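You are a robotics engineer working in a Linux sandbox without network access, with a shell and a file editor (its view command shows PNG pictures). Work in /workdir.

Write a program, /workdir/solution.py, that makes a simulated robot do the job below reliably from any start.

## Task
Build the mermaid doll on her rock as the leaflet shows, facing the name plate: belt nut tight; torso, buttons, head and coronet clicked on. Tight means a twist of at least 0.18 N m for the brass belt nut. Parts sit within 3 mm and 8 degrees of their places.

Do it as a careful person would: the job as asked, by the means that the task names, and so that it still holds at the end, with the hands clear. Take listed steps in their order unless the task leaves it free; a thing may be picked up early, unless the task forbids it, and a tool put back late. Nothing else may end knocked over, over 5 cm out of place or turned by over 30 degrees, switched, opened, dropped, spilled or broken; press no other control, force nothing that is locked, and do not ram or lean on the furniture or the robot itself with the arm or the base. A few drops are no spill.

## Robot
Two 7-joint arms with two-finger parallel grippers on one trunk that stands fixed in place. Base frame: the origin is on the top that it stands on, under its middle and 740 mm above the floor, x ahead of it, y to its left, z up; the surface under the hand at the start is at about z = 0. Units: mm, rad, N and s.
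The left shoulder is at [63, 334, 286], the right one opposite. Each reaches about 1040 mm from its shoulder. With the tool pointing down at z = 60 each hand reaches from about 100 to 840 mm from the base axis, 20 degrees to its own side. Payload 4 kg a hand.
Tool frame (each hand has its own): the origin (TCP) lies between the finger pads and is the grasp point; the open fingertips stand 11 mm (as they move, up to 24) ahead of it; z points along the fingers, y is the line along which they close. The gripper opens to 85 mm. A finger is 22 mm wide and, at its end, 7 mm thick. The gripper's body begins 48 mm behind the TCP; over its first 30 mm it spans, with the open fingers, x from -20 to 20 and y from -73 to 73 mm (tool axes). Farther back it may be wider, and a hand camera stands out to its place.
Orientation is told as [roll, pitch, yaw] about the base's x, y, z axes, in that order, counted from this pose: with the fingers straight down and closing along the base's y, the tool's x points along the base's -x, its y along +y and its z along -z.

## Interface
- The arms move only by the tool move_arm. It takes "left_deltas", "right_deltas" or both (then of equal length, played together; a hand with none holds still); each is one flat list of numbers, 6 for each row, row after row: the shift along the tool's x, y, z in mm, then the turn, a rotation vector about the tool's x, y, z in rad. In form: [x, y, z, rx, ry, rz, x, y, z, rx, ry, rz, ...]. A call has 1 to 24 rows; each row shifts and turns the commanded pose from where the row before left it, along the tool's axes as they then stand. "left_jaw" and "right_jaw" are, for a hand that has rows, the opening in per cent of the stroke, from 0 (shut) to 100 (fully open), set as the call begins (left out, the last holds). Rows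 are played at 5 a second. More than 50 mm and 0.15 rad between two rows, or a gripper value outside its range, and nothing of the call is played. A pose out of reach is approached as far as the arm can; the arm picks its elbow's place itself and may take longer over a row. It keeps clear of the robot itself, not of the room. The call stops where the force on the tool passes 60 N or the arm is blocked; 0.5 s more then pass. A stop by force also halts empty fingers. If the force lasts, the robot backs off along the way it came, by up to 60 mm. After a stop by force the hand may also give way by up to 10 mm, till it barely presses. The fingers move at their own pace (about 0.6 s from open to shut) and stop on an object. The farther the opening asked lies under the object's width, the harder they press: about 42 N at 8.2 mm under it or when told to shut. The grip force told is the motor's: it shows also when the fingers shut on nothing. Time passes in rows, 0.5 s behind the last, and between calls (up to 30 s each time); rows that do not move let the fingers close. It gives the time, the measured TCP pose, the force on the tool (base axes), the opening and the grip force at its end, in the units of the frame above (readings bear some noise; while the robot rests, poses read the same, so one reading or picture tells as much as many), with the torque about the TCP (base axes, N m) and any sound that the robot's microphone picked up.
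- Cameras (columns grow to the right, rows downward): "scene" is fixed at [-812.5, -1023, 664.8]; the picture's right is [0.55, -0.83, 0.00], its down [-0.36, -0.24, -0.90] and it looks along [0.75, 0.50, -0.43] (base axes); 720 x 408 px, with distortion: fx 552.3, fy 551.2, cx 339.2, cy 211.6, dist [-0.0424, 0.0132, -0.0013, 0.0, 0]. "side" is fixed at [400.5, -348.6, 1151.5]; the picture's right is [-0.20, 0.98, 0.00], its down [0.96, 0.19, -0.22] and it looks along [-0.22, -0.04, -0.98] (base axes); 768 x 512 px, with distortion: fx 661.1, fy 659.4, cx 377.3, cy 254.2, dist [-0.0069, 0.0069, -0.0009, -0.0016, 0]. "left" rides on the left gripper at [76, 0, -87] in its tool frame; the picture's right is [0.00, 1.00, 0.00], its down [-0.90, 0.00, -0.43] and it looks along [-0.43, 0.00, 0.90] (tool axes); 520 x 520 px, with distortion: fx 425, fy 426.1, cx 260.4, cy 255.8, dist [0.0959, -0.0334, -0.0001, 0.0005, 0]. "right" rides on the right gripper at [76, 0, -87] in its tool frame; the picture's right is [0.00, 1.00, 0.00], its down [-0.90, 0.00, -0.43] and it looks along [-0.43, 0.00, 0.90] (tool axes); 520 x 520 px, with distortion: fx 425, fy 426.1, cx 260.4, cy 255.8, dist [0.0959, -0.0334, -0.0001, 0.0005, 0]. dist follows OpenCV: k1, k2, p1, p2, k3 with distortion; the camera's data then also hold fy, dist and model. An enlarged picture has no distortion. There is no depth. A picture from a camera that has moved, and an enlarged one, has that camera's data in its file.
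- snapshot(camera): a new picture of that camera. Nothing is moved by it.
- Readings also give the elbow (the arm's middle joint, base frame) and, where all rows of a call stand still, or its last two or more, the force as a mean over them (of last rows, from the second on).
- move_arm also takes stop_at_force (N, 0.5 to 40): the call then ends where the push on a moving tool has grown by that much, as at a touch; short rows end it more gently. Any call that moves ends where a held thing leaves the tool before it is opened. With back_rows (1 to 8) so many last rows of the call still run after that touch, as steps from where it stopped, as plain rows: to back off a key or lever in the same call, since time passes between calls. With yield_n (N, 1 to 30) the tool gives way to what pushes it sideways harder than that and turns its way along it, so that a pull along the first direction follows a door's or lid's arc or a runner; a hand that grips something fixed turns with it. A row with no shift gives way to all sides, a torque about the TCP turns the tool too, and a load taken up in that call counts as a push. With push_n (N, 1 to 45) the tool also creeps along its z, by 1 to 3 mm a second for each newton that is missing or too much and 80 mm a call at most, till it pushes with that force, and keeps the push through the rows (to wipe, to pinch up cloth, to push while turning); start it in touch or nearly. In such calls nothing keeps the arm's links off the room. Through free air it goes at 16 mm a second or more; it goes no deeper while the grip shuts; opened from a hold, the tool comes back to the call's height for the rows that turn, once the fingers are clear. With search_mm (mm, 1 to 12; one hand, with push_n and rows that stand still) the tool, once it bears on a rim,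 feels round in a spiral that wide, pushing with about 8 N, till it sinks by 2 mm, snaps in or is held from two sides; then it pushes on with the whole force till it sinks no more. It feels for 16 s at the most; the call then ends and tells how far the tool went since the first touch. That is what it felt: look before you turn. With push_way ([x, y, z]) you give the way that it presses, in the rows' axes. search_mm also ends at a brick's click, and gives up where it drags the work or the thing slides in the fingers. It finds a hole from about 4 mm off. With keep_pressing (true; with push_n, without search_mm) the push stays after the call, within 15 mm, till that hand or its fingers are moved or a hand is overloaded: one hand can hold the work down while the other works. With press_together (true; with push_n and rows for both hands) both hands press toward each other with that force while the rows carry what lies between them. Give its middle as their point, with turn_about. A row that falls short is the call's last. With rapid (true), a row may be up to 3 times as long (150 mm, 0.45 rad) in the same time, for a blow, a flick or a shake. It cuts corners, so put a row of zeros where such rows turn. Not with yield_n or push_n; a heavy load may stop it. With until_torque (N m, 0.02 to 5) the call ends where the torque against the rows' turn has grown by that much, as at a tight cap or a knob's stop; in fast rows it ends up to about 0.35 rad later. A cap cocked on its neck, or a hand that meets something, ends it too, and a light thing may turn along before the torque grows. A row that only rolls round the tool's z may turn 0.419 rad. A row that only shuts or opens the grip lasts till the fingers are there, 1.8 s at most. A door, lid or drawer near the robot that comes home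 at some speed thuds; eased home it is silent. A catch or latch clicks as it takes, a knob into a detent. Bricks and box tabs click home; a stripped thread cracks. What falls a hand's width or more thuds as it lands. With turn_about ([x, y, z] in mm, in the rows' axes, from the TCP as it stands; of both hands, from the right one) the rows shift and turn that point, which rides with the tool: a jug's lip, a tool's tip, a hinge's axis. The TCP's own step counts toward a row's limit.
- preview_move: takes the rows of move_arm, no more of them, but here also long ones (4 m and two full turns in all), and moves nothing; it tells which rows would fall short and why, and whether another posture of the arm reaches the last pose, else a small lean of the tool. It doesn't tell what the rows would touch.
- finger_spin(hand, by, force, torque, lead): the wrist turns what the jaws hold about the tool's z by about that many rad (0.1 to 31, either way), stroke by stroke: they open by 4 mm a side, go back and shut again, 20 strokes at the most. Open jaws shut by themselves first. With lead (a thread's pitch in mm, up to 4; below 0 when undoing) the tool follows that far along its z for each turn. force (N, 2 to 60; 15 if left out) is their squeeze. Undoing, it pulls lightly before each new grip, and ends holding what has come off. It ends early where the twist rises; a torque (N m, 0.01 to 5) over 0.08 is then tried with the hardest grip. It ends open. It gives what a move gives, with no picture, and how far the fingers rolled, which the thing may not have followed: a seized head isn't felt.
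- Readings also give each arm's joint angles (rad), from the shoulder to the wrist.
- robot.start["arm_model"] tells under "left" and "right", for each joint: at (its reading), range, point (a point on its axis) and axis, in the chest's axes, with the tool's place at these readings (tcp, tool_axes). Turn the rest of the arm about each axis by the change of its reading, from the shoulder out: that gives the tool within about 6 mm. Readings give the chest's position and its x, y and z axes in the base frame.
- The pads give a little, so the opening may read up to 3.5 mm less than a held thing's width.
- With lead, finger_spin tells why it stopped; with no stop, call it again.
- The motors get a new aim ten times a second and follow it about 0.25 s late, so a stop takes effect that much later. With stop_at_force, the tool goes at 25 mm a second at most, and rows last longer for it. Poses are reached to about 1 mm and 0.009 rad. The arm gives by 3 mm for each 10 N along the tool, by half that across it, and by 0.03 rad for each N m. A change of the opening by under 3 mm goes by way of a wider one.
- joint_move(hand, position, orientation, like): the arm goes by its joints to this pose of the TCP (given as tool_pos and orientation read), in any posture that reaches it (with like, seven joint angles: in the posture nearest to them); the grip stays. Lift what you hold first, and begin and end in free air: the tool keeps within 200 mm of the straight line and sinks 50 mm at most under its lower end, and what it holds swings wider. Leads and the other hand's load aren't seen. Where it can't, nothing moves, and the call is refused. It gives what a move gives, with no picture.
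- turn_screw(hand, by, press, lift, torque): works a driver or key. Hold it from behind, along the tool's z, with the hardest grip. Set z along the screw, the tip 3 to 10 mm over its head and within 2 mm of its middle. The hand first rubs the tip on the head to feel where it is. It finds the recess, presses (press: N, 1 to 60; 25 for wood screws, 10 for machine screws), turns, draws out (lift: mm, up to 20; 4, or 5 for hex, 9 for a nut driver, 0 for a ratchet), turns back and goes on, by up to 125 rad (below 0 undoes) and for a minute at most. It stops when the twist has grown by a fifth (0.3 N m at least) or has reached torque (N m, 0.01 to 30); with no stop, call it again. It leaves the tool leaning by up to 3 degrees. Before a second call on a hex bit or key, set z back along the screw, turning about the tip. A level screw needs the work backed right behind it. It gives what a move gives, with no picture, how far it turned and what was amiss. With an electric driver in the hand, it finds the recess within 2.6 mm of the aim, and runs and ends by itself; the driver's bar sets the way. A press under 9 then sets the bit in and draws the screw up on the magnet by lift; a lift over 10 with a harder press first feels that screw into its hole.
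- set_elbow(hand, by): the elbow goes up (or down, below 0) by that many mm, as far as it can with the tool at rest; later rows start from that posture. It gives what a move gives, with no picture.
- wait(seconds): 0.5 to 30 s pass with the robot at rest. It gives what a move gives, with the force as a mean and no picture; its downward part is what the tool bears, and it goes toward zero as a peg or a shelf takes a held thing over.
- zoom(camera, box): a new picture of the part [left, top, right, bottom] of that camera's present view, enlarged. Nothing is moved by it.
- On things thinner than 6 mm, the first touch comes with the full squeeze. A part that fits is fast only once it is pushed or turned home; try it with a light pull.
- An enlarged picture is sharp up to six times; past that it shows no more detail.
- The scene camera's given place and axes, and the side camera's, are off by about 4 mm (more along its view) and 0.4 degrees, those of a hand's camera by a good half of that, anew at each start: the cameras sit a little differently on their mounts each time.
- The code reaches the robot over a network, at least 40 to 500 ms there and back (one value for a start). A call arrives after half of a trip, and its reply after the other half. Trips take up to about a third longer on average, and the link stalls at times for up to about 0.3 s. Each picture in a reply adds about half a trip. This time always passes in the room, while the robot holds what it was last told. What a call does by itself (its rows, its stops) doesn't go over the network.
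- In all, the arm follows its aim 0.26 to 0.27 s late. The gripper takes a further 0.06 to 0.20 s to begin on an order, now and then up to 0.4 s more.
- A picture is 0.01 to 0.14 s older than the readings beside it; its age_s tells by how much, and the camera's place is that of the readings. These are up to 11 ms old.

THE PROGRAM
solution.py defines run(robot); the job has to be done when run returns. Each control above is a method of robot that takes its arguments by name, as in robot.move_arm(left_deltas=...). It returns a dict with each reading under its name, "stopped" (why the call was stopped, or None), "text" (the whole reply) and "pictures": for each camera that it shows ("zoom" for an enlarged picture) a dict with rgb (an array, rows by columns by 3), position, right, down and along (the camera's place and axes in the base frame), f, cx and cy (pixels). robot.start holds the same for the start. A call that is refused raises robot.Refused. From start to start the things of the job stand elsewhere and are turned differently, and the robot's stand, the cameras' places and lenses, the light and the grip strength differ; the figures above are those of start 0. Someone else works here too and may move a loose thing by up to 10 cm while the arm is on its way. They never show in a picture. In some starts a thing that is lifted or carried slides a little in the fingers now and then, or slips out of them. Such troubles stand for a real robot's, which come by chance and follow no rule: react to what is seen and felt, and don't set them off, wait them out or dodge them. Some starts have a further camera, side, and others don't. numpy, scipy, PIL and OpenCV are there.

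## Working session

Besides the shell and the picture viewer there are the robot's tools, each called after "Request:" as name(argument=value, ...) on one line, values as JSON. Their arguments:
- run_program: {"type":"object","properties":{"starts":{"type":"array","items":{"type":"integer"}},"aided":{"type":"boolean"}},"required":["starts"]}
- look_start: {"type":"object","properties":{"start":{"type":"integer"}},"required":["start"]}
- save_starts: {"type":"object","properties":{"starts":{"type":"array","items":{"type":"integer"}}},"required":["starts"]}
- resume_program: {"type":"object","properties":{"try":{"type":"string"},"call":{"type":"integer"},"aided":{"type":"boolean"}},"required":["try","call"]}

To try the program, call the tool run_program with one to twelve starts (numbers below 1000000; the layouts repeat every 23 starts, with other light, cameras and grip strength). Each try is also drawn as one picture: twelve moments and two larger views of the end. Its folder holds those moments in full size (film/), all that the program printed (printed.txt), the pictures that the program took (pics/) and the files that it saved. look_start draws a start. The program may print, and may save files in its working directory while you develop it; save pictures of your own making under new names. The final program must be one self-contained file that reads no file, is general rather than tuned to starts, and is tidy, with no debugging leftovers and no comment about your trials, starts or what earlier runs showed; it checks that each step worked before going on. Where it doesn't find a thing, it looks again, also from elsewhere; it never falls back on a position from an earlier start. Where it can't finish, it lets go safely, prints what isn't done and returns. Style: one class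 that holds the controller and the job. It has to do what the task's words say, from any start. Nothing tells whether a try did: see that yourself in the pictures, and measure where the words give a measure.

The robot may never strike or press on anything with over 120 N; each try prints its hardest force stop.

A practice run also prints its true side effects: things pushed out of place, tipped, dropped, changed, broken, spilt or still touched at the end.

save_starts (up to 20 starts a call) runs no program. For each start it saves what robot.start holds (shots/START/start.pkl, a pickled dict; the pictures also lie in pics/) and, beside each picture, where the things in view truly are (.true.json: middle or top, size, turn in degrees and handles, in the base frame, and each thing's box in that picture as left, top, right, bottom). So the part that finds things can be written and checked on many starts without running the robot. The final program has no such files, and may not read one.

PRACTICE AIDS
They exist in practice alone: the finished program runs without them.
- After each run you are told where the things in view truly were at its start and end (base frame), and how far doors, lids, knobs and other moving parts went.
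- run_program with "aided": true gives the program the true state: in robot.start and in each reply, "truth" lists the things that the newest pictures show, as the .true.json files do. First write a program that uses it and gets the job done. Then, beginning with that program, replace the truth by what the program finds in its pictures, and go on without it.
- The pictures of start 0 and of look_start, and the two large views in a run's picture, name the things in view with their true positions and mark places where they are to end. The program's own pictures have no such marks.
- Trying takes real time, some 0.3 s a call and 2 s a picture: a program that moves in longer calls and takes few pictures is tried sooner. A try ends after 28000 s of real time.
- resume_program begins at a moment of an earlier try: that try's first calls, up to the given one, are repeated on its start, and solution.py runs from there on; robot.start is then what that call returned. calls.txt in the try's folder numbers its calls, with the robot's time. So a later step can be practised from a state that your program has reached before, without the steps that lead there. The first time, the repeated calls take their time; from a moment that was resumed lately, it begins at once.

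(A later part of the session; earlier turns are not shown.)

```bash
cd /workdir && cat src/20_fit.py src/25_look.py src/30_room.py
```

```text
    # ------------------------------------------------------------------ fitting shapes to pictures

    def project(self, view, points):
        seen = self.carry(view["inverse"], points)
        return seen[..., :2] / np.maximum(seen[..., 2:], 1.0) * view["f"] + view["centre"]

    @staticmethod
    def rays(view, pixels):
        """Directions in the base frame, scaled so that their factor is the depth."""
        flat = (np.asarray(pixels, float) - view["centre"]) / view["f"]
        return np.concatenate([flat, np.ones_like(flat[..., :1])], -1) @ view["pose"][:3, :3].T

    def on_level(self, view, pixels, height):
        rays, eye = self.rays(view, pixels), view["pose"][:3, 3]
        return eye + rays * (height - eye[2]) / np.minimum(rays[..., 2:], -1e-3)

    def first_hits(self, view, pixels, things):
        """For each pixel the depth, the thing's number and the colour of what it shows."""
        rays = self.rays(view, pixels)
        depth = np.full(len(rays), np.inf)
        number = np.full(len(rays), -1)
        colour = np.full(len(rays), "", dtype="U12")
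        square = (rays ** 2).sum(1)
        for k, (pieces, pose) in enumerate(things):
            eye = (view["pose"][:3, 3] - pose[:3, 3]) @ pose[:3, :3]
            ways = rays @ pose[:3, :3]
            for piece in pieces:
                to = piece["middle"] - eye
                near = np.flatnonzero(to @ to - (ways @ to) ** 2 / square < piece["radius"] ** 2)
                if not len(near):
                    continue
                planes = piece["planes"]
                slope = ways[near] @ planes[:, :3].T
                cut = -(planes[:, :3] @ eye + planes[:, 3]) / np.where(np.abs(slope) < 1e-9, 1e-9, slope)
                enter = np.where(slope < 0, cut, 0).max(1)
                hit = (enter < np.where(slope < 0, np.inf, cut).min(1)) & (enter < depth[near])
                depth[near[hit]], number[near[hit]], colour[near[hit]] = enter[hit], k, piece["colour"]
        return depth, number, colour

    def outline(self, view, pieces, pose, others=()):
        """Visible outline points of a shape: places on it, pixels, outward normals and colours."""
        scale = view["f"] / max(self.carry(view["inverse"] @ pose, pieces[0]["middle"])[2], 30)
        step = max(2.0, 0.7 * scale)
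        found = []
        for k, piece in enumerate(pieces):
            if piece["colour"] not in COLOURS:
                continue
            pixels = self.project(view, self.carry(pose, piece["points"]))
            first = cv2.convexHull(pixels.astype(np.float32), returnPoints=False).ravel()
            second = np.roll(first, -1)
            edge = pixels[second] - pixels[first]
            length = np.linalg.norm(edge, axis=1) + 1e-9
            ends = np.cumsum(length)
            along = np.arange(step / 2, min(ends[-1], 4000), step)
            i = np.searchsorted(ends, along)
            share = (1 - (ends[i] - along) / length[i])[:, None]
            found.append((piece["points"][first[i]] * (1 - share) + piece["points"][second[i]] * share,
                          edge[i, ::-1] * [1, -1] / length[i, None], np.full(len(i), piece["colour"], dtype="U12"),
                          np.c_[np.full(len(i), k), first[i], second[i], share]))
        points, normals, colours, source = (np.concatenate(column) for column in zip(*found))
        placed = self.carry(pose, points)
        pixels, depth = self.project(view, placed), self.carry(view["inverse"], placed)[:, 2]
        keep = ((pixels > 4) & (pixels < np.array(view["rgb"].shape[1::-1]) - 5)).all(1) & (depth > 20)
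        things = [(pieces, pose), *others, *view["hand"]]
        for offset in (0.3, 0.9, -0.3):
            i = np.flatnonzero(keep)
            hit, number, colour = self.first_hits(view, pixels[i] + normals[i] * offset * max(scale, 2.5), things)
            if offset > 0:
                keep[i] = (number < 0) | ((colour != colours[i]) & (hit > depth[i] - 0.5))
            else:
                keep[i] = (number < 0) | ((number == 0) & (colour == colours[i]))
        return dict(points=points[keep], pixels=pixels[keep], normals=normals[keep], colours=colours[keep],
                    source=source[keep], scale=scale)

    @staticmethod
    def chroma(rgb):
        """Two shade-free colour coordinates; the table is at their origin."""
        red, green, blue = np.moveaxis(rgb, -1, 0)
        return np.stack([red - green, (red + green - 2 * blue) / 3 ** 0.5], -1) / (rgb.sum(-1) + 0.06)[..., None]

    @staticmethod
    def mismatch(chroma, colour):
        """How far colours lie from a named one, in units of its spread."""
        hue, strength, across, along = COLOURS[colour]
        cos, sin = np.cos(np.radians(hue)), np.sin(np.radians(hue))
        return np.hypot((chroma[..., 0] * cos + chroma[..., 1] * sin - strength) / along,
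                        (chroma[..., 1] * cos - chroma[..., 0] * sin) / across)

    def edges(self, view, line, reach):
        """Edges across an outline within a reach (mm): their offsets (pixels) and weights."""
        reach = max(reach, *(2.5 * ROUGHNESS.get(colour, 0) for colour in set(line["colours"])))
        pitch = max(0.5, reach * line["scale"] / 18)
        blur = round(max(0.7, min(0.6 * pitch, 3.0)) * 2) / 2
        if blur not in view["blurred"]:
            view["blurred"][blur] = cv2.GaussianBlur(view["rgb"], (0, 0), blur)
        side = int(np.ceil(max(2.5, 0.3 * line["scale"]) / pitch))
        offsets = np.arange(-18 - side, 19 + side) * pitch
        grid = (line["pixels"][:, None] + line["normals"][:, None] * offsets[:, None]).astype(np.float32)
        rgb = cv2.remap(view["blurred"][blur], grid[..., 0], grid[..., 1], cv2.INTER_LINEAR,
                        borderMode=cv2.BORDER_REPLICATE)
        slope = np.linalg.norm(np.gradient(rgb, axis=1), axis=-1)
        left, middle, right = (slope[:, side + k:side + k + 37] for k in (-1, 0, 1))
        where = offsets[side:-side] + pitch * np.clip(
            0.5 * (right - left) / np.maximum(2 * middle - left - right, 1e-9), -0.5, 0.5)
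        inner, outer = rgb[:, :37], rgb[:, 2 * side:]
        contrast = np.linalg.norm(inner - outer, axis=-1) / (np.linalg.norm(inner + outer, axis=-1) / 2 + 0.15)
        weight = ((middle >= left) & (middle > right)) * contrast ** 2 / (contrast ** 2 + 0.1 ** 2)
        chroma, lighter = self.chroma(rgb), np.log((inner.sum(-1) + 0.1) / (outer.sum(-1) + 0.1))
        for colour in set(line["colours"]):
            rows = line["colours"] == colour
            off = self.mismatch(chroma[rows], colour)
            cue = 2 * (off[:, 2 * side:] - off[:, :37])
            cue += 30 * np.maximum((colour in LIGHTER) * lighter[rows], (colour in DARKER) * -lighter[rows])
            gain = 1 / (1 + np.exp(np.clip(2.5 - cue, -20, 20)))
            weight[rows] *= (0.15 + 0.85 * gain) / (1 + (off[:, :37] / 3) ** 4)
        return where, weight

    def fit(self, views, pieces, pose, spread, reach=3.0, others=(), axes=None, camera=(0,) * 6):
        """Move a shape until its outline lies on the edges in the views.

        spread is how far (mm, degrees) it may shift and turn along the axes, which are its own unless given;
        camera is the same for the camera on its mount. The score is the share of the outline that found an edge."""
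        axes = pose if axes is None else axes
        body = np.linalg.inv(axes) @ pose
        spread = np.maximum(np.r_[spread, camera] * np.tile(np.repeat([1, np.pi / 180], 3), 2), 1e-6)
        prior, state, score = np.diag(spread ** -2.0), np.zeros(12), 0.0
        for span in (reach, reach / 2, reach / 4 + 0.3, 0.8, 0.8)[0 if reach > 1.6 else 1:]:
            here, mount = axes @ self.twist(state[:6]), self.twist(state[6:])
            rows, offsets, weights, noise = [], [], [], []
            for view in views:
                view = dict(view, pose=view["pose"] @ mount, inverse=np.linalg.inv(view["pose"] @ mount))
                line = self.outline(view, pieces, here @ body, others)
                if len(line["points"]) < 4:
                    continue
                where, weight = self.edges(view, line, span)
                local = self.carry(body, line["points"])
                seen = self.carry(view["inverse"] @ here, local)
                drift = np.c_[line["normals"], -(line["normals"] * seen[:, :2]).sum(1) / seen[:, 2]]
                drift *= view["f"] / seen[:, 2:] / line["scale"]
                pull = drift @ (view["inverse"] @ here)[:3, :3]
                rows.append(np.c_[drift @ (view["inverse"] @ axes)[:3, :3], np.cross(local, pull),
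                                  -drift, np.cross(drift, seen)])
                offsets.append(where / line["scale"])
                weights.append(weight)
                noise.append(np.hypot([ROUGHNESS.get(colour, 0.2) for colour in line["colours"]], 0.5 / line["scale"]))
            if not rows:
                return Match(pose, 0.0, np.eye(4))
            rows, offsets, weights, noise = (np.concatenate(a) for a in (rows, offsets, weights, noise))
            step = np.zeros(12)
            for width in np.array([0.6, 0.5, 0.4, 0.3, 0.25, 0.2]) * span:
                sigma = np.maximum(width, noise)
                belief = weights * np.exp(-0.5 * ((offsets - (rows @ step)[:, None]) / sigma[:, None]) ** 2)
                total = belief.sum(1)
                trust = total / (total + 0.25) / sigma ** 2 / 6
                aim = (belief * offsets).sum(1) / (total + 1e-9)
                step = np.linalg.solve((rows.T * trust) @ rows + prior, rows.T @ (trust * aim) - prior @ state)
            state += step
            miss = (offsets - (rows @ step)[:, None]) / (1.5 * noise[:, None])
            score = float((weights * np.exp(-0.5 * miss ** 2)).max(1).sum() / (len(rows) + 5))
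        return Match(axes @ self.twist(state[:6]) @ body, score, self.twist(state[6:]))

    def matches(self, view, pieces, guesses, span, count=1, others=(), apart=0):
        """Slide a shape's outline, drawn at each guess, up to span mm over a picture.

        Returns the best poses and scores; with apart (mm), only the best one at each place."""
        colour = next(piece["colour"] for piece in pieces if piece["colour"] in COLOURS)
        corners = np.vstack([piece["points"] for piece in pieces])
        middle = (corners.min(0) + corners.max(0)) / 2
        scale = view["f"] / max(self.carry(view["inverse"] @ guesses[0], middle)[2], 30)
        shrink = min(1.0, 44 / (scale * np.ptp(corners, axis=0).max()))
        small = cv2.GaussianBlur(cv2.resize(view["rgb"], None, fx=shrink, fy=shrink, interpolation=cv2.INTER_AREA),
                                 (0, 0), 0.8)
        down, right = np.gradient(np.log(small + 0.12), axis=(0, 1))
        total = (right ** 2 + down ** 2).sum(-1) + 0.04 ** 2
        maps = [(right ** 2 - down ** 2).sum(-1) / total, 2 * (right * down).sum(-1) / total,
                1 / (1 + (self.mismatch(self.chroma(small), colour) / 2.5) ** 4)]
        found = []
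        for guess in guesses:
            line = self.outline(view, pieces, guess, others)
            own = line["colours"] == colour
            if own.sum() < 8:
                continue
            anchor = self.carry(guess, line["points"][own].mean(0))
            centre = (self.project(view, anchor) + 0.5) * shrink - 0.5
            rim, (nx, ny) = (line["pixels"][own] + 0.5) * shrink - 0.5 - centre, line["normals"][own].T
            half = int(np.abs(rim).max()) + 4
            sums = []
            for picture, weight, inset in zip(maps, (nx ** 2 - ny ** 2, 2 * nx * ny, 1.0), (0, 0, 1.5)):
                kernel = np.zeros((2 * half + 1, 2 * half + 1), np.float32)
                u, v = np.round(rim - inset * np.c_[nx, ny] + half).astype(int).T
                np.add.at(kernel, (v, u), weight / len(rim))
                sums.append(cv2.filter2D(picture.astype(np.float32), -1, kernel, borderType=cv2.BORDER_CONSTANT))
            score = (sums[0] + sums[1]) * sums[2]
            v, u = np.nonzero((score == cv2.dilate(score, np.ones((7, 7)))) & (score > 0.08))
            near = np.flatnonzero(np.hypot(u - centre[0], v - centre[1]) < span * scale * shrink + 1)
            for k in near[np.argsort(-score[v[near], u[near]])[:count]]:
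                place = self.on_level(view, (np.array([u[k], v[k]]) + 0.5) / shrink - 0.5, anchor[2])
                found.append(Match(self.shifted(guess, place - anchor), float(score[v[k], u[k]]), None))
        best, marks = [], middle[None] if apart else corners[::7]
        for match in sorted(found, key=lambda match: -match.score):
            if len(best) < count and all(np.linalg.norm(self.carry(match.pose - other.pose, marks), axis=1).mean()
                                         > max(apart, 4 / (scale * shrink)) for other in best):
                best.append(match)
        return best

    # ------------------------------------------------------------------ pictures

    def table_colour(self, rgb):
        """The commonest colour of a picture that shows mostly table."""
        pixels = cv2.resize(rgb, None, fx=0.25, fy=0.25, interpolation=cv2.INTER_AREA).reshape(-1, 3).astype(float)
        pixels = pixels[pixels.sum(1) > 0.6 * np.percentile(pixels.sum(1), 70)]
        chroma = self.chroma(pixels)
        middle = np.median(chroma, axis=0)
        for radius in (0.04, 0.025, 0.015, 0.015):
            distance = np.linalg.norm(chroma - middle, axis=1)
            near = distance <= max(radius, np.percentile(distance, 10))
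            middle = chroma[near].mean(0)
        return np.median(pixels[near], axis=0)

    def make_view(self, hand, picture):
        """A hand's picture without distortion and with the table's colour as grey, its camera and the fingers in it."""
        rgb, centre = picture["rgb"], np.array([picture["cx"], picture["cy"]])
        if "dist" in picture:
            given = np.array([[picture["f"], 0, centre[0]], [0, picture["fy"], centre[1]], [0, 0, 1]])
            plain = np.array([[picture["f"], 0, centre[0]], [0, picture["f"], centre[1]], [0, 0, 1]])
            grid = cv2.initUndistortRectifyMap(given, np.array(picture["dist"], float), None, plain,
                                               rgb.shape[1::-1], cv2.CV_32FC1)
            rgb = cv2.remap(rgb, *grid, cv2.INTER_CUBIC, borderMode=cv2.BORDER_REPLICATE)
        if hand not in self.white:
            self.white[hand] = self.table_colour(rgb)
        axes = Rotation.from_matrix(np.c_[picture["right"], picture["down"], picture["along"]])
        pose = self.twist(np.r_[picture["position"], axes.as_rotvec()])
        tool = pose @ np.linalg.inv(CAMERA)
        fingers = self.shape([("hand", "box", *box * [1, 1, side, side, 1, 1])
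                              for box in self.hand_boxes(self.opening(hand))[:4] for side in (1, -1)])
        pose = pose @ self.mount[hand]
        return dict(rgb=(rgb / self.white[hand]).astype(np.float32), f=picture["f"], centre=centre, pose=pose,
                    inverse=np.linalg.inv(pose), tool=tool, side=hand, hand=[(fingers, tool)], blurred={})

    def snapshot(self, hand):
        return self.make_view(hand, self.call("snapshot", camera=hand)["pictures"][hand])

    def close_up(self, hand, points, margin):
        """An enlarged picture of these points with a margin (mm) round them."""
        lens = self.robot.start["pictures"][hand]
        seen = self.carry(np.linalg.inv(self.tool(hand) @ CAMERA @ self.mount[hand]), points)
        depth = np.maximum(seen[:, 2:], 60)
        flat = seen[:, :2] / depth
        flat *= 1 + lens["dist"][0] * np.minimum((flat ** 2).sum(1, keepdims=True), 0.5)
        pixels, rim = flat * lens["f"] + [lens["cx"], lens["cy"]], margin * lens["f"] / depth
        low, high = np.clip([(pixels - rim).min(0), (pixels + rim).max(0)], 0, PICTURE)
        half = np.clip((high - low).max() / 2, PICTURE / 12, PICTURE / 2 - 1)
        middle = np.clip((low + high) / 2, half + 0.5, PICTURE - half - 0.5)
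        box = np.r_[middle - half, middle + half].tolist()
        return self.make_view(hand, self.call("zoom", camera=hand, box=box)["pictures"]["zoom"])

    def viewpoints(self, hand, point, distance, tilts):
        """Free poses of a hand that show a point from this distance: what each costs, its tilt and the pose."""
        points, found = self.obstacles(), []
        for tilt, heading in itertools.product(tilts, range(0, 360, 20)):
            pose = self.frame(yaw=heading, pitch=-tilt) @ POINTING_DOWN
            pose = self.shifted(pose, point - self.carry(pose @ CAMERA, [0, -0.08 * distance, distance]))
            if self.gap(hand, pose, STROKE, points, 1) > 20 and not self.failures(hand, pose):
                found.append((self.strain(hand, pose), tilt, pose))
        return found

    def is_hidden(self, point, eye, without):
        """Whether a known thing lies between an eye and a point."""
        way, points = (eye - point) / np.linalg.norm(eye - point), self.obstacles(without) - point
        along = points @ way
        return ((along > 20) & (np.linalg.norm(points - along[:, None] * way, axis=1) < 12)).any()

    def go_and_see(self, hand, point, distance, tilts, name=None):
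        """Bring a hand to the handiest pose that shows a point; with a name, the way to that part should be open."""
        now, found = np.linalg.inv(self.aim[hand]), []
        for k, (cost, tilt, pose) in enumerate(self.viewpoints(hand, point, distance, tilts)):
            cost += 0.2 * abs(tilt - tilts[0]) + 3 * np.linalg.norm(self.untwist(now @ pose)[3:])
            found.append((cost + 15 * bool(name and self.is_hidden(point, (pose @ CAMERA)[:3, 3], name)), k, pose))
        if not found:
            raise Setback("the %s hand has no view of that place" % hand)
        self.use(hand)
        self.travel(hand, min(found)[2], None if self.load[hand] else STROKE)

    def company(self, view, *without):
        """The shapes and poses of the known things in a view."""
        poses, load, found = dict(self.poses), self.load[view["side"]], []
        if load:
            poses[load.name] = view["tool"] @ load.pose
        for name, pose in poses.items():
            pixels = self.project(view, self.carry(pose, self.clouds[name]))
            if name not in without and (pixels.max(0) > -20).all() and (pixels.min(0) < PICTURE + 20).all():
                found.append((self.shapes[name], pose))
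        return found

    def middle(self, name, pose):
        return self.carry(pose, (self.clouds[name].min(0) + self.clouds[name].max(0)) / 2)

    def turned(self, pose, turn):
        """A pose turned about the vertical through its origin."""
        return self.shifted(self.frame(yaw=turn) @ self.shifted(pose, -pose[:3, 3]), pose[:3, 3])

    def upright(self, pose):
        return self.frame(*pose[:3, 3], self.yaw_of(pose))

    def is_tipped(self, pose):
        return self.lean_of(pose) > TIPPED

    @staticmethod
    def best(matches):
        return max(matches, key=lambda match: match.score)
    # ------------------------------------------------------------------ the arm's reach and the room it needs

    def posture(self, hand, pose, spare=0):
        """Joint angles (radians) with the elbow up, or None where the pose is out of reach; spare keeps a reserve."""
        reach = pose[:3, 3] - WRIST * pose[:3, 2] - SHOULDER[hand]
        length, out = np.linalg.norm(reach), np.hypot(*reach[:2])
        if not 248 + 16 * spare < length < 728 - 12 * spare or out < 105 + 15 * spare:
            return None
        bend = np.arccos((length ** 2 - UPPER_ARM ** 2 - FOREARM ** 2) / (2 * UPPER_ARM * FOREARM))
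        swing = np.arctan2(reach[1], reach[0])
        lift = np.arctan2(out, reach[2]) - np.arctan2(FOREARM * np.sin(bend), UPPER_ARM + FOREARM * np.cos(bend))
        rest = self.frame(yaw=np.degrees(swing), pitch=np.degrees(lift + bend))[:3, :3].T @ pose[:3, :3] * [-1, -1, 1]
        if abs(rest[1, 2]) < 0.03:
            wrist = 0.0, np.arctan2(rest[0, 2], rest[2, 2]), np.arctan2(-rest[1, 0], rest[1, 1])
        else:
            wrist = -np.arctan2(rest[1, 2], rest[0, 2]), np.arccos(rest[2, 2]), -np.arctan2(rest[2, 1], -rest[2, 0])
        if (np.abs([swing, *wrist]) > np.array([2.7, 2.1, 2.03, 3.0]) - 0.08 * spare).any():
            return None
        angles = np.array([swing, lift, 0, bend, *wrist])
        return angles * ([-1, 1, -1, 1, -1, 1, -1] if hand == "left" else 1)

    def chain(self, hand, angles):
        """The elbow's place and the tool's pose at these joint angles."""
        q = np.degrees(angles) * ([-1, 1, -1, 1, -1, 1, -1] if hand == "left" else 1)
        elbow = self.frame(*SHOULDER[hand], q[0], q[1]) @ self.frame(0, 0, UPPER_ARM, -q[2], q[3])
        return elbow[:3, 3], elbow @ self.frame(0, 0, FOREARM, -q[4], q[5]) @ self.frame(0, 0, WRIST, 180 - q[6])

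    @staticmethod
    def fingertip(opening):
        """How far the fingertips stand ahead of the TCP."""
        return np.sqrt(57.15 ** 2 - (opening / 2 - 5.5) ** 2) - 32.55

    def hand_boxes(self, opening):
        """The +y half of the hand as boxes in the tool's frame: pad, finger, links, palm, plug, camera."""
        tip, half = self.fingertip(opening), opening / 2
        return np.array([
            [-11, 11, half, half + 7, tip - 38, tip], [-9, 9, half + 7, half + 14, tip - 38, tip - 5],
            [-19, 19, half + 1, half + 33, tip - 56, tip - 37], [-20, 20, 0.6 * half + 2, half + 40, -60, tip - 56],
            [-20, 20, 0, 30, -95, -48], [-20, 20, 0, 73, -95, -60], [-56, -37, 0, 18, -120, -81],
            [63, 96, 0, 14, -117, -81], [36, 70, 0, 5, -126, -100], [30, 78, 0, 45, -160, -135]])

    def hand_gap(self, pose, opening, points):
        """The least distance of points from the hand and the wrist."""
        local = (points - pose[:3, 3]) @ pose[:3, :3]
        out = np.hypot(local[:, 0], local[:, 1])
        near = (out < 130) & (local[:, 2] < 55)
        local, out = local[near], out[near]
        if not len(local):
            return 30.0
        local[:, 1] = np.abs(local[:, 1])
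        boxes = self.hand_boxes(opening)
        beyond = np.maximum(boxes[:, ::2] - local[:, None], local[:, None] - boxes[:, 1::2])
        gap = (np.linalg.norm(np.maximum(beyond, 0), axis=-1) + np.minimum(beyond.max(-1), 0)).min()
        for radius, first, last in ((38, -200, -92), (55, -370, -200)):
            along = np.maximum(np.maximum(first - local[:, 2], local[:, 2] - last), 0)
            gap = min(gap, np.hypot(np.maximum(out - radius, 0), along).min())
        return min(gap, 30.0)

    def hand_corners(self, pose, opening):
        half = np.vstack([list(itertools.product(*box.reshape(3, 2))) for box in self.hand_boxes(opening)])
        wrist = [(x, y, z) for x in (-45, 45) for y in (-45, 45) for z in (-200, -280, -360)]
        return self.carry(pose, np.vstack([half, half * [1, -1, 1], wrist]))

    def obstacles(self, *without):
        """Points on the known things that aren't in a hand; a lost doll counts where it was last seen."""
        poses = {name: self.missing[name] for name in ("rock", *self.mounted) if name in self.missing}
        poses.update(self.poses)
        return np.vstack([np.zeros((0, 3))]
                         + [self.carry(pose, self.clouds[name]) for name, pose in poses.items() if name not in without])

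    def room_gap(self, corners):
        """The least distance from the robot's columns, the leaflets and wall behind the rock, and the other kit."""
        radius = np.interp(corners[:, 2], [40, 130, 400, 1400], [50, 62, 62, -938])
        gaps = [np.hypot(*(corners[:, :2] - shoulder[:2]).T) - radius for shoulder in SHOULDER.values()]
        gaps.append(np.hypot(*corners[:, :2].T) - 72 + np.clip(corners[:, 2] - 150, 0, 25))
        if self.room is not None:
            across, back, height = self.carry(np.linalg.inv(self.room), corners).T
            for foot, aside in ((212, np.abs(across) - 225), (160, across + 470)):
                gaps.append(np.maximum.reduce([0.87 * (foot + 0.56 * height - back), height - 275, aside]))
            gaps += [np.maximum(across + 415, height - 35), 398 - back]
        return min(gap.min() for gap in gaps)

    def gap(self, hand, pose, opening, points, spare=0):
        """The free room round a hand; there is none where the arm can't hold that pose."""
        angles = self.posture(hand, pose, spare)
        if angles is None:
            return -np.inf
        corners = self.hand_corners(pose, opening)
        lowest = corners[:, 2].min() + 0.5
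        if lowest < 0:
            return -np.inf
        wrist = self.carry(pose, [0, 0, -WRIST])
        forearm, high = self.chain(hand, angles)[0] - wrist, points[points[:, 2] > wrist[2] - 80] - wrist
        off = high - np.clip(high @ forearm / FOREARM ** 2, 0, 1)[:, None] * forearm
        return min(self.room_gap(corners) - 5 * spare, self.hand_gap(pose, opening, points[points[:, 2] > lowest]),
                   np.linalg.norm(off, axis=1).min(initial=np.inf) - 55)
```

```bash
cd /workdir && cat src/40_moves.py src/50_plan.py
```

```text
    # ------------------------------------------------------------------ moving

    def call(self, control, **arguments):
        reply = getattr(self.robot, control)(**arguments)
        self.readings.update(reply)
        self.clicked |= any(sound in str(reply.get("heard")) for sound in ("snap", "click"))
        self.slipped |= "left the tool" in (reply.get("stopped") or "")
        return reply

    def tool(self, hand):
        turn = Rotation.from_euler("xyz", self.readings[hand + "_orientation"]).as_rotvec()
        return self.twist(np.r_[self.readings[hand + "_tool_pos"], turn]) @ POINTING_DOWN

    def opening(self, hand):
        return float(np.clip(self.readings[hand + "_opening"], 0, STROKE))

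    def has_slipped(self, hand):
        return bool(self.load[hand]) and (self.slipped or self.opening(hand) < self.load[hand].width - 5)

    def force(self, hand):
        return np.array(self.readings[hand + "_wrist_force"], float)

    def line(self, start, goal, step, turn=0.14):
        """Evenly spaced poses from start to goal, both included."""
        spin = self.untwist(np.linalg.inv(start) @ goal)[3:]
        shift = goal[:3, 3] - start[:3, 3]
        count = max(1, int(np.ceil(max(np.linalg.norm(shift) / step, np.linalg.norm(spin) / turn))))
        return [self.shifted(start @ self.twist(np.r_[0, 0, 0, spin * share]), shift * share)
                for share in np.linspace(0, 1, count + 1)]

    def move(self, hand, *goals, step=45.0, opening=None, rest=0, **options):
        """Go along straight lines through the goals, in rows of one length or one for each goal."""
        poses = [self.aim[hand]]
        for goal, length in zip(goals, np.broadcast_to(step, len(goals))):
            poses += self.line(poses[-1], goal, length)[1:]
        rows = [self.untwist(np.linalg.inv(a) @ b) for a, b in zip(poses, poses[1:])] + [np.zeros(6)] * rest
        if opening is not None:
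            options[hand + "_jaw"] = float(np.clip(100 * opening / STROKE, 0, 100))
        while True:
            reply = self.call("move_arm", **{hand + "_deltas": np.ravel(rows[:24]).tolist()}, **options)
            rows = rows[24:]
            if reply["stopped"] or not rows:
                break
        self.aim[hand] = self.tool(hand) if reply["stopped"] else poses[-1]
        return reply

    def jaws(self, hand, opening):
        self.move(hand, opening=opening, rest=1)

    def rise(self, hand, by, **options):
        return self.move(hand, self.shifted(self.aim[hand], UP * by), **options)

    def is_free(self, hand, poses, opening, points, margin=12.0):
        """Whether the hand and its load keep clear of everything at these poses."""
        for pose in poses:
            if self.gap(hand, pose, opening, points) < margin:
                return False
            if self.load[hand]:
                load = self.carry(pose @ self.load[hand].pose, self.clouds[self.load[hand].name])
                inside = ((points > load.min(0) - margin) & (points < load.max(0) + margin)).all(1)
                if inside.any() or load[:, 2].min() < min(margin, 12):
                    return False
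        angles = np.array([self.posture(hand, pose) for pose in poses])
        return len(poses) < 2 or np.abs(np.diff(angles, axis=0)).max() < 1.0

    def is_upright(self, hand):
        """Whether the arm stands near the elbow-up posture that the plans count on."""
        angles = self.posture(hand, self.tool(hand))
        now = np.array(self.readings[hand + "_joint angles"])
        return angles is not None and np.abs(angles - now).max() < 0.6

    def above(self, hand, pose, height, opening, points):
        """Free ways from a pose up to the travelling height, where the tool leans little; the straightest first."""
        rise, lean = UP * max(height - pose[2, 3], 0), self.lean_of(pose @ POINTING_DOWN)
        axis = np.cross(pose[:3, 2], -UP) / max(np.sin(np.radians(lean)), 1e-6)
        asides = [length * self.frame(yaw=heading)[:3, 0]
                  for length in (0, 70, 150, 260) for heading in range(0, 360 if length else 1, 45)]
        for aside, left in itertools.product(asides, (min(lean, 35), 0)[:1 + (lean > 10)]):
            top = self.shifted(pose, rise + aside)
            top[:3, :3] = Rotation.from_rotvec(axis * np.radians(lean - left)).as_matrix() @ pose[:3, :3]
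            if not self.is_free(hand, [top], opening, points, 8):
                continue
            for first in (0.5, 0.25, 0.8, 0.1) if aside.any() or left < lean else (0,):
                way = [self.shifted(pose, rise * first), top]
                if self.is_free(hand, self.line(pose, way[0], 12)[1:] + self.line(*way, 12, 0.06)[1:], opening, points, 2):
                    yield way[0 if first else 1:]
                    break

    def swing_is_free(self, hand, first, last, opening):
        """Whether the straight way between the postures for two poses keeps off the room."""
        postures = np.linspace(self.posture(hand, first), self.posture(hand, last), 14)[1:]
        return all(self.room_gap(self.hand_corners(self.chain(hand, angles)[1], opening)) > 6 for angles in postures)

    def route(self, hand, goal, opening, points):
        """The ways up from where the hand is and from its goal, between whose ends the arm may swing."""
        start, load = self.aim[hand], self.load[hand]
        hang = max(self.carry(load.pose, self.clouds[load.name])[:, 2].max() + 10, 30) if load else 30
        height = max(points[:, 2].max(initial=0) + hang + 65, 380 if self.room is None else 290)
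        for level in (height, height + 70):
            rises = list(itertools.islice(self.above(hand, start, level, self.opening(hand), points), 3))
            for fall in itertools.islice(self.above(hand, goal, level, opening, points), 6):
                if not rises:
                    return [self.shifted(start, UP * max(level - start[2, 3], 0))], fall
                for rise in rises:
                    if self.swing_is_free(hand, rise[-1], fall[-1], opening):
                        return rise, fall
        self.failed.append((hand, goal))
        raise Setback("there is no free way for the %s hand" % hand)

    def straight_way(self, hand, goal, opening, points):
        """Goals that lead straight to a pose or over what lies between, if that keeps the arm in its posture."""
        start, last, wide = self.aim[hand], self.posture(hand, goal), max(opening, self.opening(hand))
        if not self.is_upright(hand) or last is None:
            return None
        change = np.abs(last - self.readings[hand + "_joint angles"])
        if change[0] > 0.9 or np.linalg.norm(self.untwist(np.linalg.inv(start) @ goal)[3:]) > 1.9:
            return None
        openings = [wide] if self.load[hand] else [wide, wide / 2, 0]
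        if all(self.is_free(hand, self.line(start, goal, 15)[1:], each, points, 15) for each in openings):
            return [goal]
        for height in max(start[2, 3], goal[2, 3]) + np.arange(0, 200, 45):
            first, second = (self.shifted(end, UP * (height - end[2, 3])) for end in (start, goal))
            if (all(self.is_free(hand, self.line(first, second, 20), each, points, 25) for each in openings)
                    and self.is_free(hand, self.line(start, first, 12)[1:], self.opening(hand), points, 2)
                    and self.is_free(hand, self.line(second, goal, 12), opening, points, 2)):
                return [first, second, goal]
        return None

    def swing(self, hand, goal):
        """Go by the joints to a pose, or else to one above it; returns whether the robot found a way."""
        for pose in (self.shifted(goal, UP * height) for height in (0, 80, 160)):
            angles = self.posture(hand, pose)
            if angles is None:
                continue
            orientation = Rotation.from_matrix((pose @ POINTING_DOWN)[:3, :3]).as_euler("xyz")
            try:
                self.check(self.call("joint_move", hand=hand, position=pose[:3, 3].tolist(),
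                                     orientation=orientation.tolist(), like=angles.tolist()))
            except self.robot.Refused:
                continue
            self.aim[hand] = pose
            return True
        return False

    def travel(self, hand, goal, opening=None):
        """Take a hand through free air: along straight lines if it can, else by its joints, high over everything."""
        points, last = self.obstacles(), self.opening(hand) if opening is None else opening
        way, changes = self.straight_way(hand, goal, last, points), abs(last - self.opening(hand)) > 3
        if way is None:
            rise, fall = self.route(hand, goal, last, points)
            if np.linalg.norm(rise[-1] - self.aim[hand]) > 0.1:
                self.check(self.move(hand, *rise))
            if changes:
                self.jaws(hand, opening)
            if not self.swing(hand, fall[-1]):
                self.failed.append((hand, goal))
                raise Setback("the %s arm finds no way there" % hand)
            way = fall[::-1] + [goal]
        elif len(way) > 1 and changes:
            self.check(self.move(hand, way.pop(0)))
            self.jaws(hand, opening)
        self.arrive(hand, goal, self.move(hand, *way, opening=opening, rest=2))

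    def check(self, reply):
        if reply["stopped"]:
            raise Setback("a move was stopped: %s" % reply["stopped"])

    def arrive(self, hand, goal, reply):
        """Make sure that a hand has got to its goal."""
        self.check(reply)
        for _ in range(2):
            miss = self.untwist(np.linalg.inv(self.tool(hand)) @ goal)
            if np.linalg.norm(miss[:3]) < 6 and np.linalg.norm(miss[3:]) < 0.04:
                return
            self.aim[hand] = self.tool(hand)
            self.check(self.move(hand, goal, step=5, stop_at_force=10, rest=2))
        self.aim[hand] = self.tool(hand)
        self.failed.append((hand, goal))
        raise Setback("the %s hand fell short" % hand)

    def park(self, hand):
        """Fold an arm away on its own side."""
        side = 1 if hand == "left" else -1
        goal = self.frame(*SHOULDER[hand][:2], 430, side * 105) @ self.frame(270, yaw=180) @ POINTING_DOWN
        if np.linalg.norm(self.tool(hand)[:3, 3] - goal[:3, 3]) > 30:
            self.travel(hand, goal, None if self.load[hand] else STROKE)

    def use(self, hand):
        self.park("right" if hand == "left" else "left")
        self.hand = hand

    # ------------------------------------------------------------------ choosing a grip

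    def pinch(self, point, heading, tilt, width):
        """The tool's pose for a grip at a point, whose z is its height over what the part lies on."""
        (x, y, z), sin, cos = point, np.sin(np.radians(abs(tilt))), np.cos(np.radians(tilt))
        floor = min(0.5 * z - 1.5, 1.2) if z > 0 else -np.inf
        corner = z - 11 * sin - 8 * cos
        if abs(z) > 4:
            cross = min(8 * sin / cos + max(floor - corner, 0) * sin, 5.5 + 0.3 * max(abs(tilt) - 34, 0), 10)
        else:
            cross = min(0.5 * abs(tilt), 9.5)
        tip = self.frame(x, y, max(corner, floor) + (11 - cross) * sin, heading, -tilt) @ POINTING_DOWN
        return tip @ self.frame(-np.sign(tilt) * cross, 0, -self.fingertip(width))

    def grips(self, name, pose, tilt, every):
        """Poses of the tool at this tilt in the frame of a part that lies at this pose, each with the part's width."""
        part, cloud, tipped = PARTS[name], self.clouds[name], self.is_tipped(pose)
        lie = self.shifted(pose, -UP * self.carry(pose, cloud)[:, 2].min()) if tipped else np.eye(4)
        for place, width, closings, most in part.grips[:None if every else 1]:
            for spin, closing in itertools.product(self.spins(name) if part.period else [np.eye(4)], closings):
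                x, y, z = (lie @ spin @ self.frame(yaw=closing))[:3, 1]
                if abs(z) < 0.2 and abs(tilt) <= most:
                    tool = self.pinch(self.carry(lie @ spin, place), np.degrees(np.arctan2(-x, y)), tilt, width)
                    grip = np.linalg.inv(lie) @ tool
                    if self.hand_gap(grip, width, cloud) > -0.75:
                        yield grip, width

    def seat(self, name):
        """Where a part is to end."""
        part = PARTS[name]
        place = self.carry(self.poses[part.host], part.place)
        return self.frame(*place, self.yaw_of(self.poses["torso" if name.endswith("arm") else "rock"]))

    def strain(self, hand, pose):
        """A cost for coming near the ends of the joints' ranges."""
        angles = np.abs(self.posture(hand, pose))
        return 25 * np.maximum([angles[6] - 2.4, angles[5] - 1.8, 0.3 - angles[5], angles[3] - 2.25, 0.7 - angles[3],
                                angles[4] - 1.1, angles[0] - 1.7], 0).sum()

    def failures(self, hand, pose):
        """How often a hand has failed to get to about this pose."""
        return sum(other == hand and np.linalg.norm(failed[:2, 3] - pose[:2, 3]) < 25
                   and np.linalg.norm(failed[:3, :3] - pose[:3, :3]) < 0.5 for other, failed in self.failed)

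    def awkwardness(self, hand, pose, opening, rise, points, spare=1):
        """What it costs to come straight down to a pose from so far above it."""
        least, slant = np.inf, np.hypot(*pose[:2, 2])
        for height in np.linspace(0, rise, 2 + int(rise * max(slant / 11, 1 / 45))):
            least = min(least, self.gap(hand, self.shifted(pose, UP * height), opening, points, spare))
            if least < (2.3 if spare else -2):
                return np.inf
        return 60 / max(least, 0.3) + self.strain(hand, pose) + 15 * self.failures(hand, pose)

    def fall(self, name, grip, width):
        """How far above its seat a part must be let go for its rod to stay clear of the hand."""
        peg = PARTS[name].peg
        for height in range(30, int(peg) + 4, 3):
            if self.hand_gap(grip, width + 8, UP[None] * height) < 7:
                return max(peg + 3 - height, 0)
        return 0

    def around(self, name, pose):
        """Points on the other things near a part at this pose, without the peg that goes through it."""
        points = self.obstacles(name)
        out = np.linalg.norm(points[:, :2] - pose[:2, 3], axis=1)
        return points[(out > 4) & (out < 330)]

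    def spins(self, name):
        """The turns about its own axis that leave a part looking the same."""
        return [self.frame(yaw=turn) for turn in range(0, 360, PARTS[name].period or 15)]

    def ending(self, hand, name, grip, width, goal, points, spare=1):
        """What it costs to bring a part, gripped so, down on its peg."""
        fall = self.fall(name, grip, width)
        return (self.awkwardness(hand, self.shifted(goal @ grip, UP * fall), width + 8, PARTS[name].peg - fall + 40,
                                 points, spare) + fall * (0.4 if PARTS[name].period else 0.02))

    def takes(self, name, pose, hand, tilt, every=False):
        """The ways for a hand at this tilt to take a part that lies at this pose."""
        points = self.around(name, pose)
        for grip, width in self.grips(name, pose, tilt, every):
            cost = self.awkwardness(hand, pose @ grip, width + 12, 70, points)
            if cost < np.inf:
                cost += 0.35 * abs(tilt) + 3 * (tilt > 0) + 3 * (hand != self.hand)
                yield Choice(cost + 8 * (width != PARTS[name].grips[0].width), hand, grip, width)

    def all_takes(self, name, tilts, every):
        """The ways for either hand to take a part from where it lies, the handiest first."""
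        return sorted((choice for tilt, hand in itertools.product(tilts, HANDS)
                       for choice in self.takes(name, self.poses[name], hand, tilt, every)),
                      key=lambda choice: choice.cost)

    def choose(self, name, pose):
        """The best way to take a part from this pose and fit it with the same grip, or None."""
        goal, best, tipped, endings = self.seat(name), None, self.is_tipped(pose), {}
        points = self.around(name, goal)
        tilts = STEEP * (name in HANGING) if tipped else [tilt for tilt in TILTS if abs(tilt) <= PARTS[name].tilt]
        for tilt, hand in itertools.product(tilts, HANDS):
            if best and 0.35 * abs(tilt) + 4 > best.cost:
                continue
            for choice, spin in itertools.product(self.takes(name, pose, hand, tilt, tipped), self.spins(name)):
                grip = spin @ choice.grip
                key = (hand, choice.width, *grip[:3, :3].round(2).ravel() + 0.0)
                if key not in endings:
                    endings[key] = self.ending(hand, name, grip, choice.width, goal, points)
                swing = abs(self.wrap(self.yaw_of(goal @ spin) - self.yaw_of(pose)))
                lean = self.lean_of(grip @ POINTING_DOWN) * tipped
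                cost = choice.cost + endings[key] + 0.02 * swing + (lean / 14) ** 2
                if cost < (best.cost if best else np.inf):
                    best = choice._replace(cost=cost)
        return best

    def clearance(self, name, pose, points):
        """The least level distance of a part at this pose from other things and from the room."""
        own = self.carry(pose, self.clouds[name])
        low = points[(points[:, 2] > own[:, 2].min() + 3) & (points[:, 2] < own[:, 2].max() + 10)]
        gaps = cKDTree(own[:, :2]).query(low[:, :2], distance_upper_bound=60)[0]
        return min(self.room_gap(own), gaps.min(initial=60))

    def choose_slide(self, name):
        """A grip with which a part can be slid over the table to a handier place, and that place."""
        pose, points = self.poses[name], self.around(name, self.poses[name])
        takes = self.all_takes(name, TILTS, True)
        least = min(self.clearance(name, pose, points) - 0.5, 6)
        for length in (50, 90, 130, 170):
            found = []
            for heading in np.radians(np.arange(0, 360, 20)):
                way = self.line(pose, self.shifted(pose, length * np.r_[np.cos(heading), np.sin(heading), 0]), 10)
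                if all(self.clearance(name, step, points) > least for step in way[1:]):
                    found.append((self.clearance(name, way[-1], points), heading, way))
            for _, _, way in sorted(found, reverse=True)[:6]:
                choice = next((choice for choice in takes if all(
                    self.gap(choice.hand, step @ choice.grip, choice.width + 12, points) > 2 for step in way)), None)
                after = choice and self.choose(name, way[-1])
                if after and after.cost < 36:
                    return choice, way[-1]
        return None, None

    def rightings(self, name, grip, width):
        """Ways to set down a part gripped so, the most upright first: a cost, the tool's tilt and its height."""
        held, tilts = np.linalg.inv(grip), np.arange(-72, 46, 3)
        ups = np.array([-np.sin(np.radians(tilts)), 0 * tilts, -np.cos(np.radians(tilts))])
        leans = np.degrees(np.arccos(np.clip(held[:3, 2] @ ups, -1, 1)))
        foot = (self.carry(held, self.clouds[name]) @ ups).min(0)
        drops = np.maximum(foot - (self.hand_corners(np.eye(4), width + 8) @ ups).min(0) + 1, 0)
        costs = np.abs(leans - 85 * (name in HANGING)) + (tilts / 14) ** 2 + 1.5 * drops
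        return sorted(np.c_[costs, tilts, drops - foot][drops < 11].tolist())

    def choose_place(self, hand):
        """The tool's pose for setting a held part down on a free spot of the table, as upright as can be."""
        name, held, width = self.load[hand]
        points, now = self.obstacles(), self.aim[hand][:3, 3]
        spots = self.carry(self.room, list(itertools.product(range(-380, 421, 50), range(-230, 121, 50), [0])))
        spots = [spot for spot in spots[cKDTree(points[:, :2]).query(spots[:, :2])[0] > 65]
                 if self.room_gap(spot[None]) > 80]
        for _, tilt, height in self.rightings(name, np.linalg.inv(held), width):
            found = []
            for spot, heading in itertools.product(spots, range(0, 360, 20)):
                tool = self.frame(*spot[:2], height, heading, -tilt) @ POINTING_DOWN
                cost = self.awkwardness(hand, tool, width + 8, 44, points[np.abs(points - spot)[:, :2].max(1) < 330])
                if cost < np.inf and self.gap(hand, tool @ self.frame(z=-40), width + 8, points) > 3:
                    found.append((cost + 0.02 * np.linalg.norm(spot - now), len(found), tool))
            tools = [tool for _, _, tool in sorted(found)[:25]]
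            if tools:
                handy = (tool for tool in tools if "rock" in self.poses and self.choose(name, tool @ held))
                return next(handy, tools[0])
        raise Setback("there is no free place for the %s" % name)

    def choose_poke(self, name, place, opening, poses, clear=-np.inf, tilts=TILTS):
        """The handiest hand, and tool pose in a part's frame, that keep the fingertips at a place at these poses."""
        points, best = self.obstacles(name), Choice(np.inf, None, None, opening)
        for tilt, heading, hand in itertools.product(tilts, ANY_WAY, HANDS):
            cost = 0.35 * abs(tilt) + 3 * (hand != self.hand)
            tip = self.frame(*place, heading, -tilt) @ POINTING_DOWN
            tip = tip @ self.frame(-7 * np.sign(tilt), 0, -self.fingertip(opening))
            if cost + 2 * len(poses) < best.cost and self.hand_gap(tip, opening, self.clouds[name]) > clear:
                cost += sum(self.awkwardness(hand, pose @ tip, opening, 45, points) for pose in poses)
                if cost < best.cost:
                    best = Choice(cost, hand, tip, opening)
        if best.hand is None:
            raise Setback("the fingertips can't get at the %s" % name)
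        return best.hand, best.grip
```

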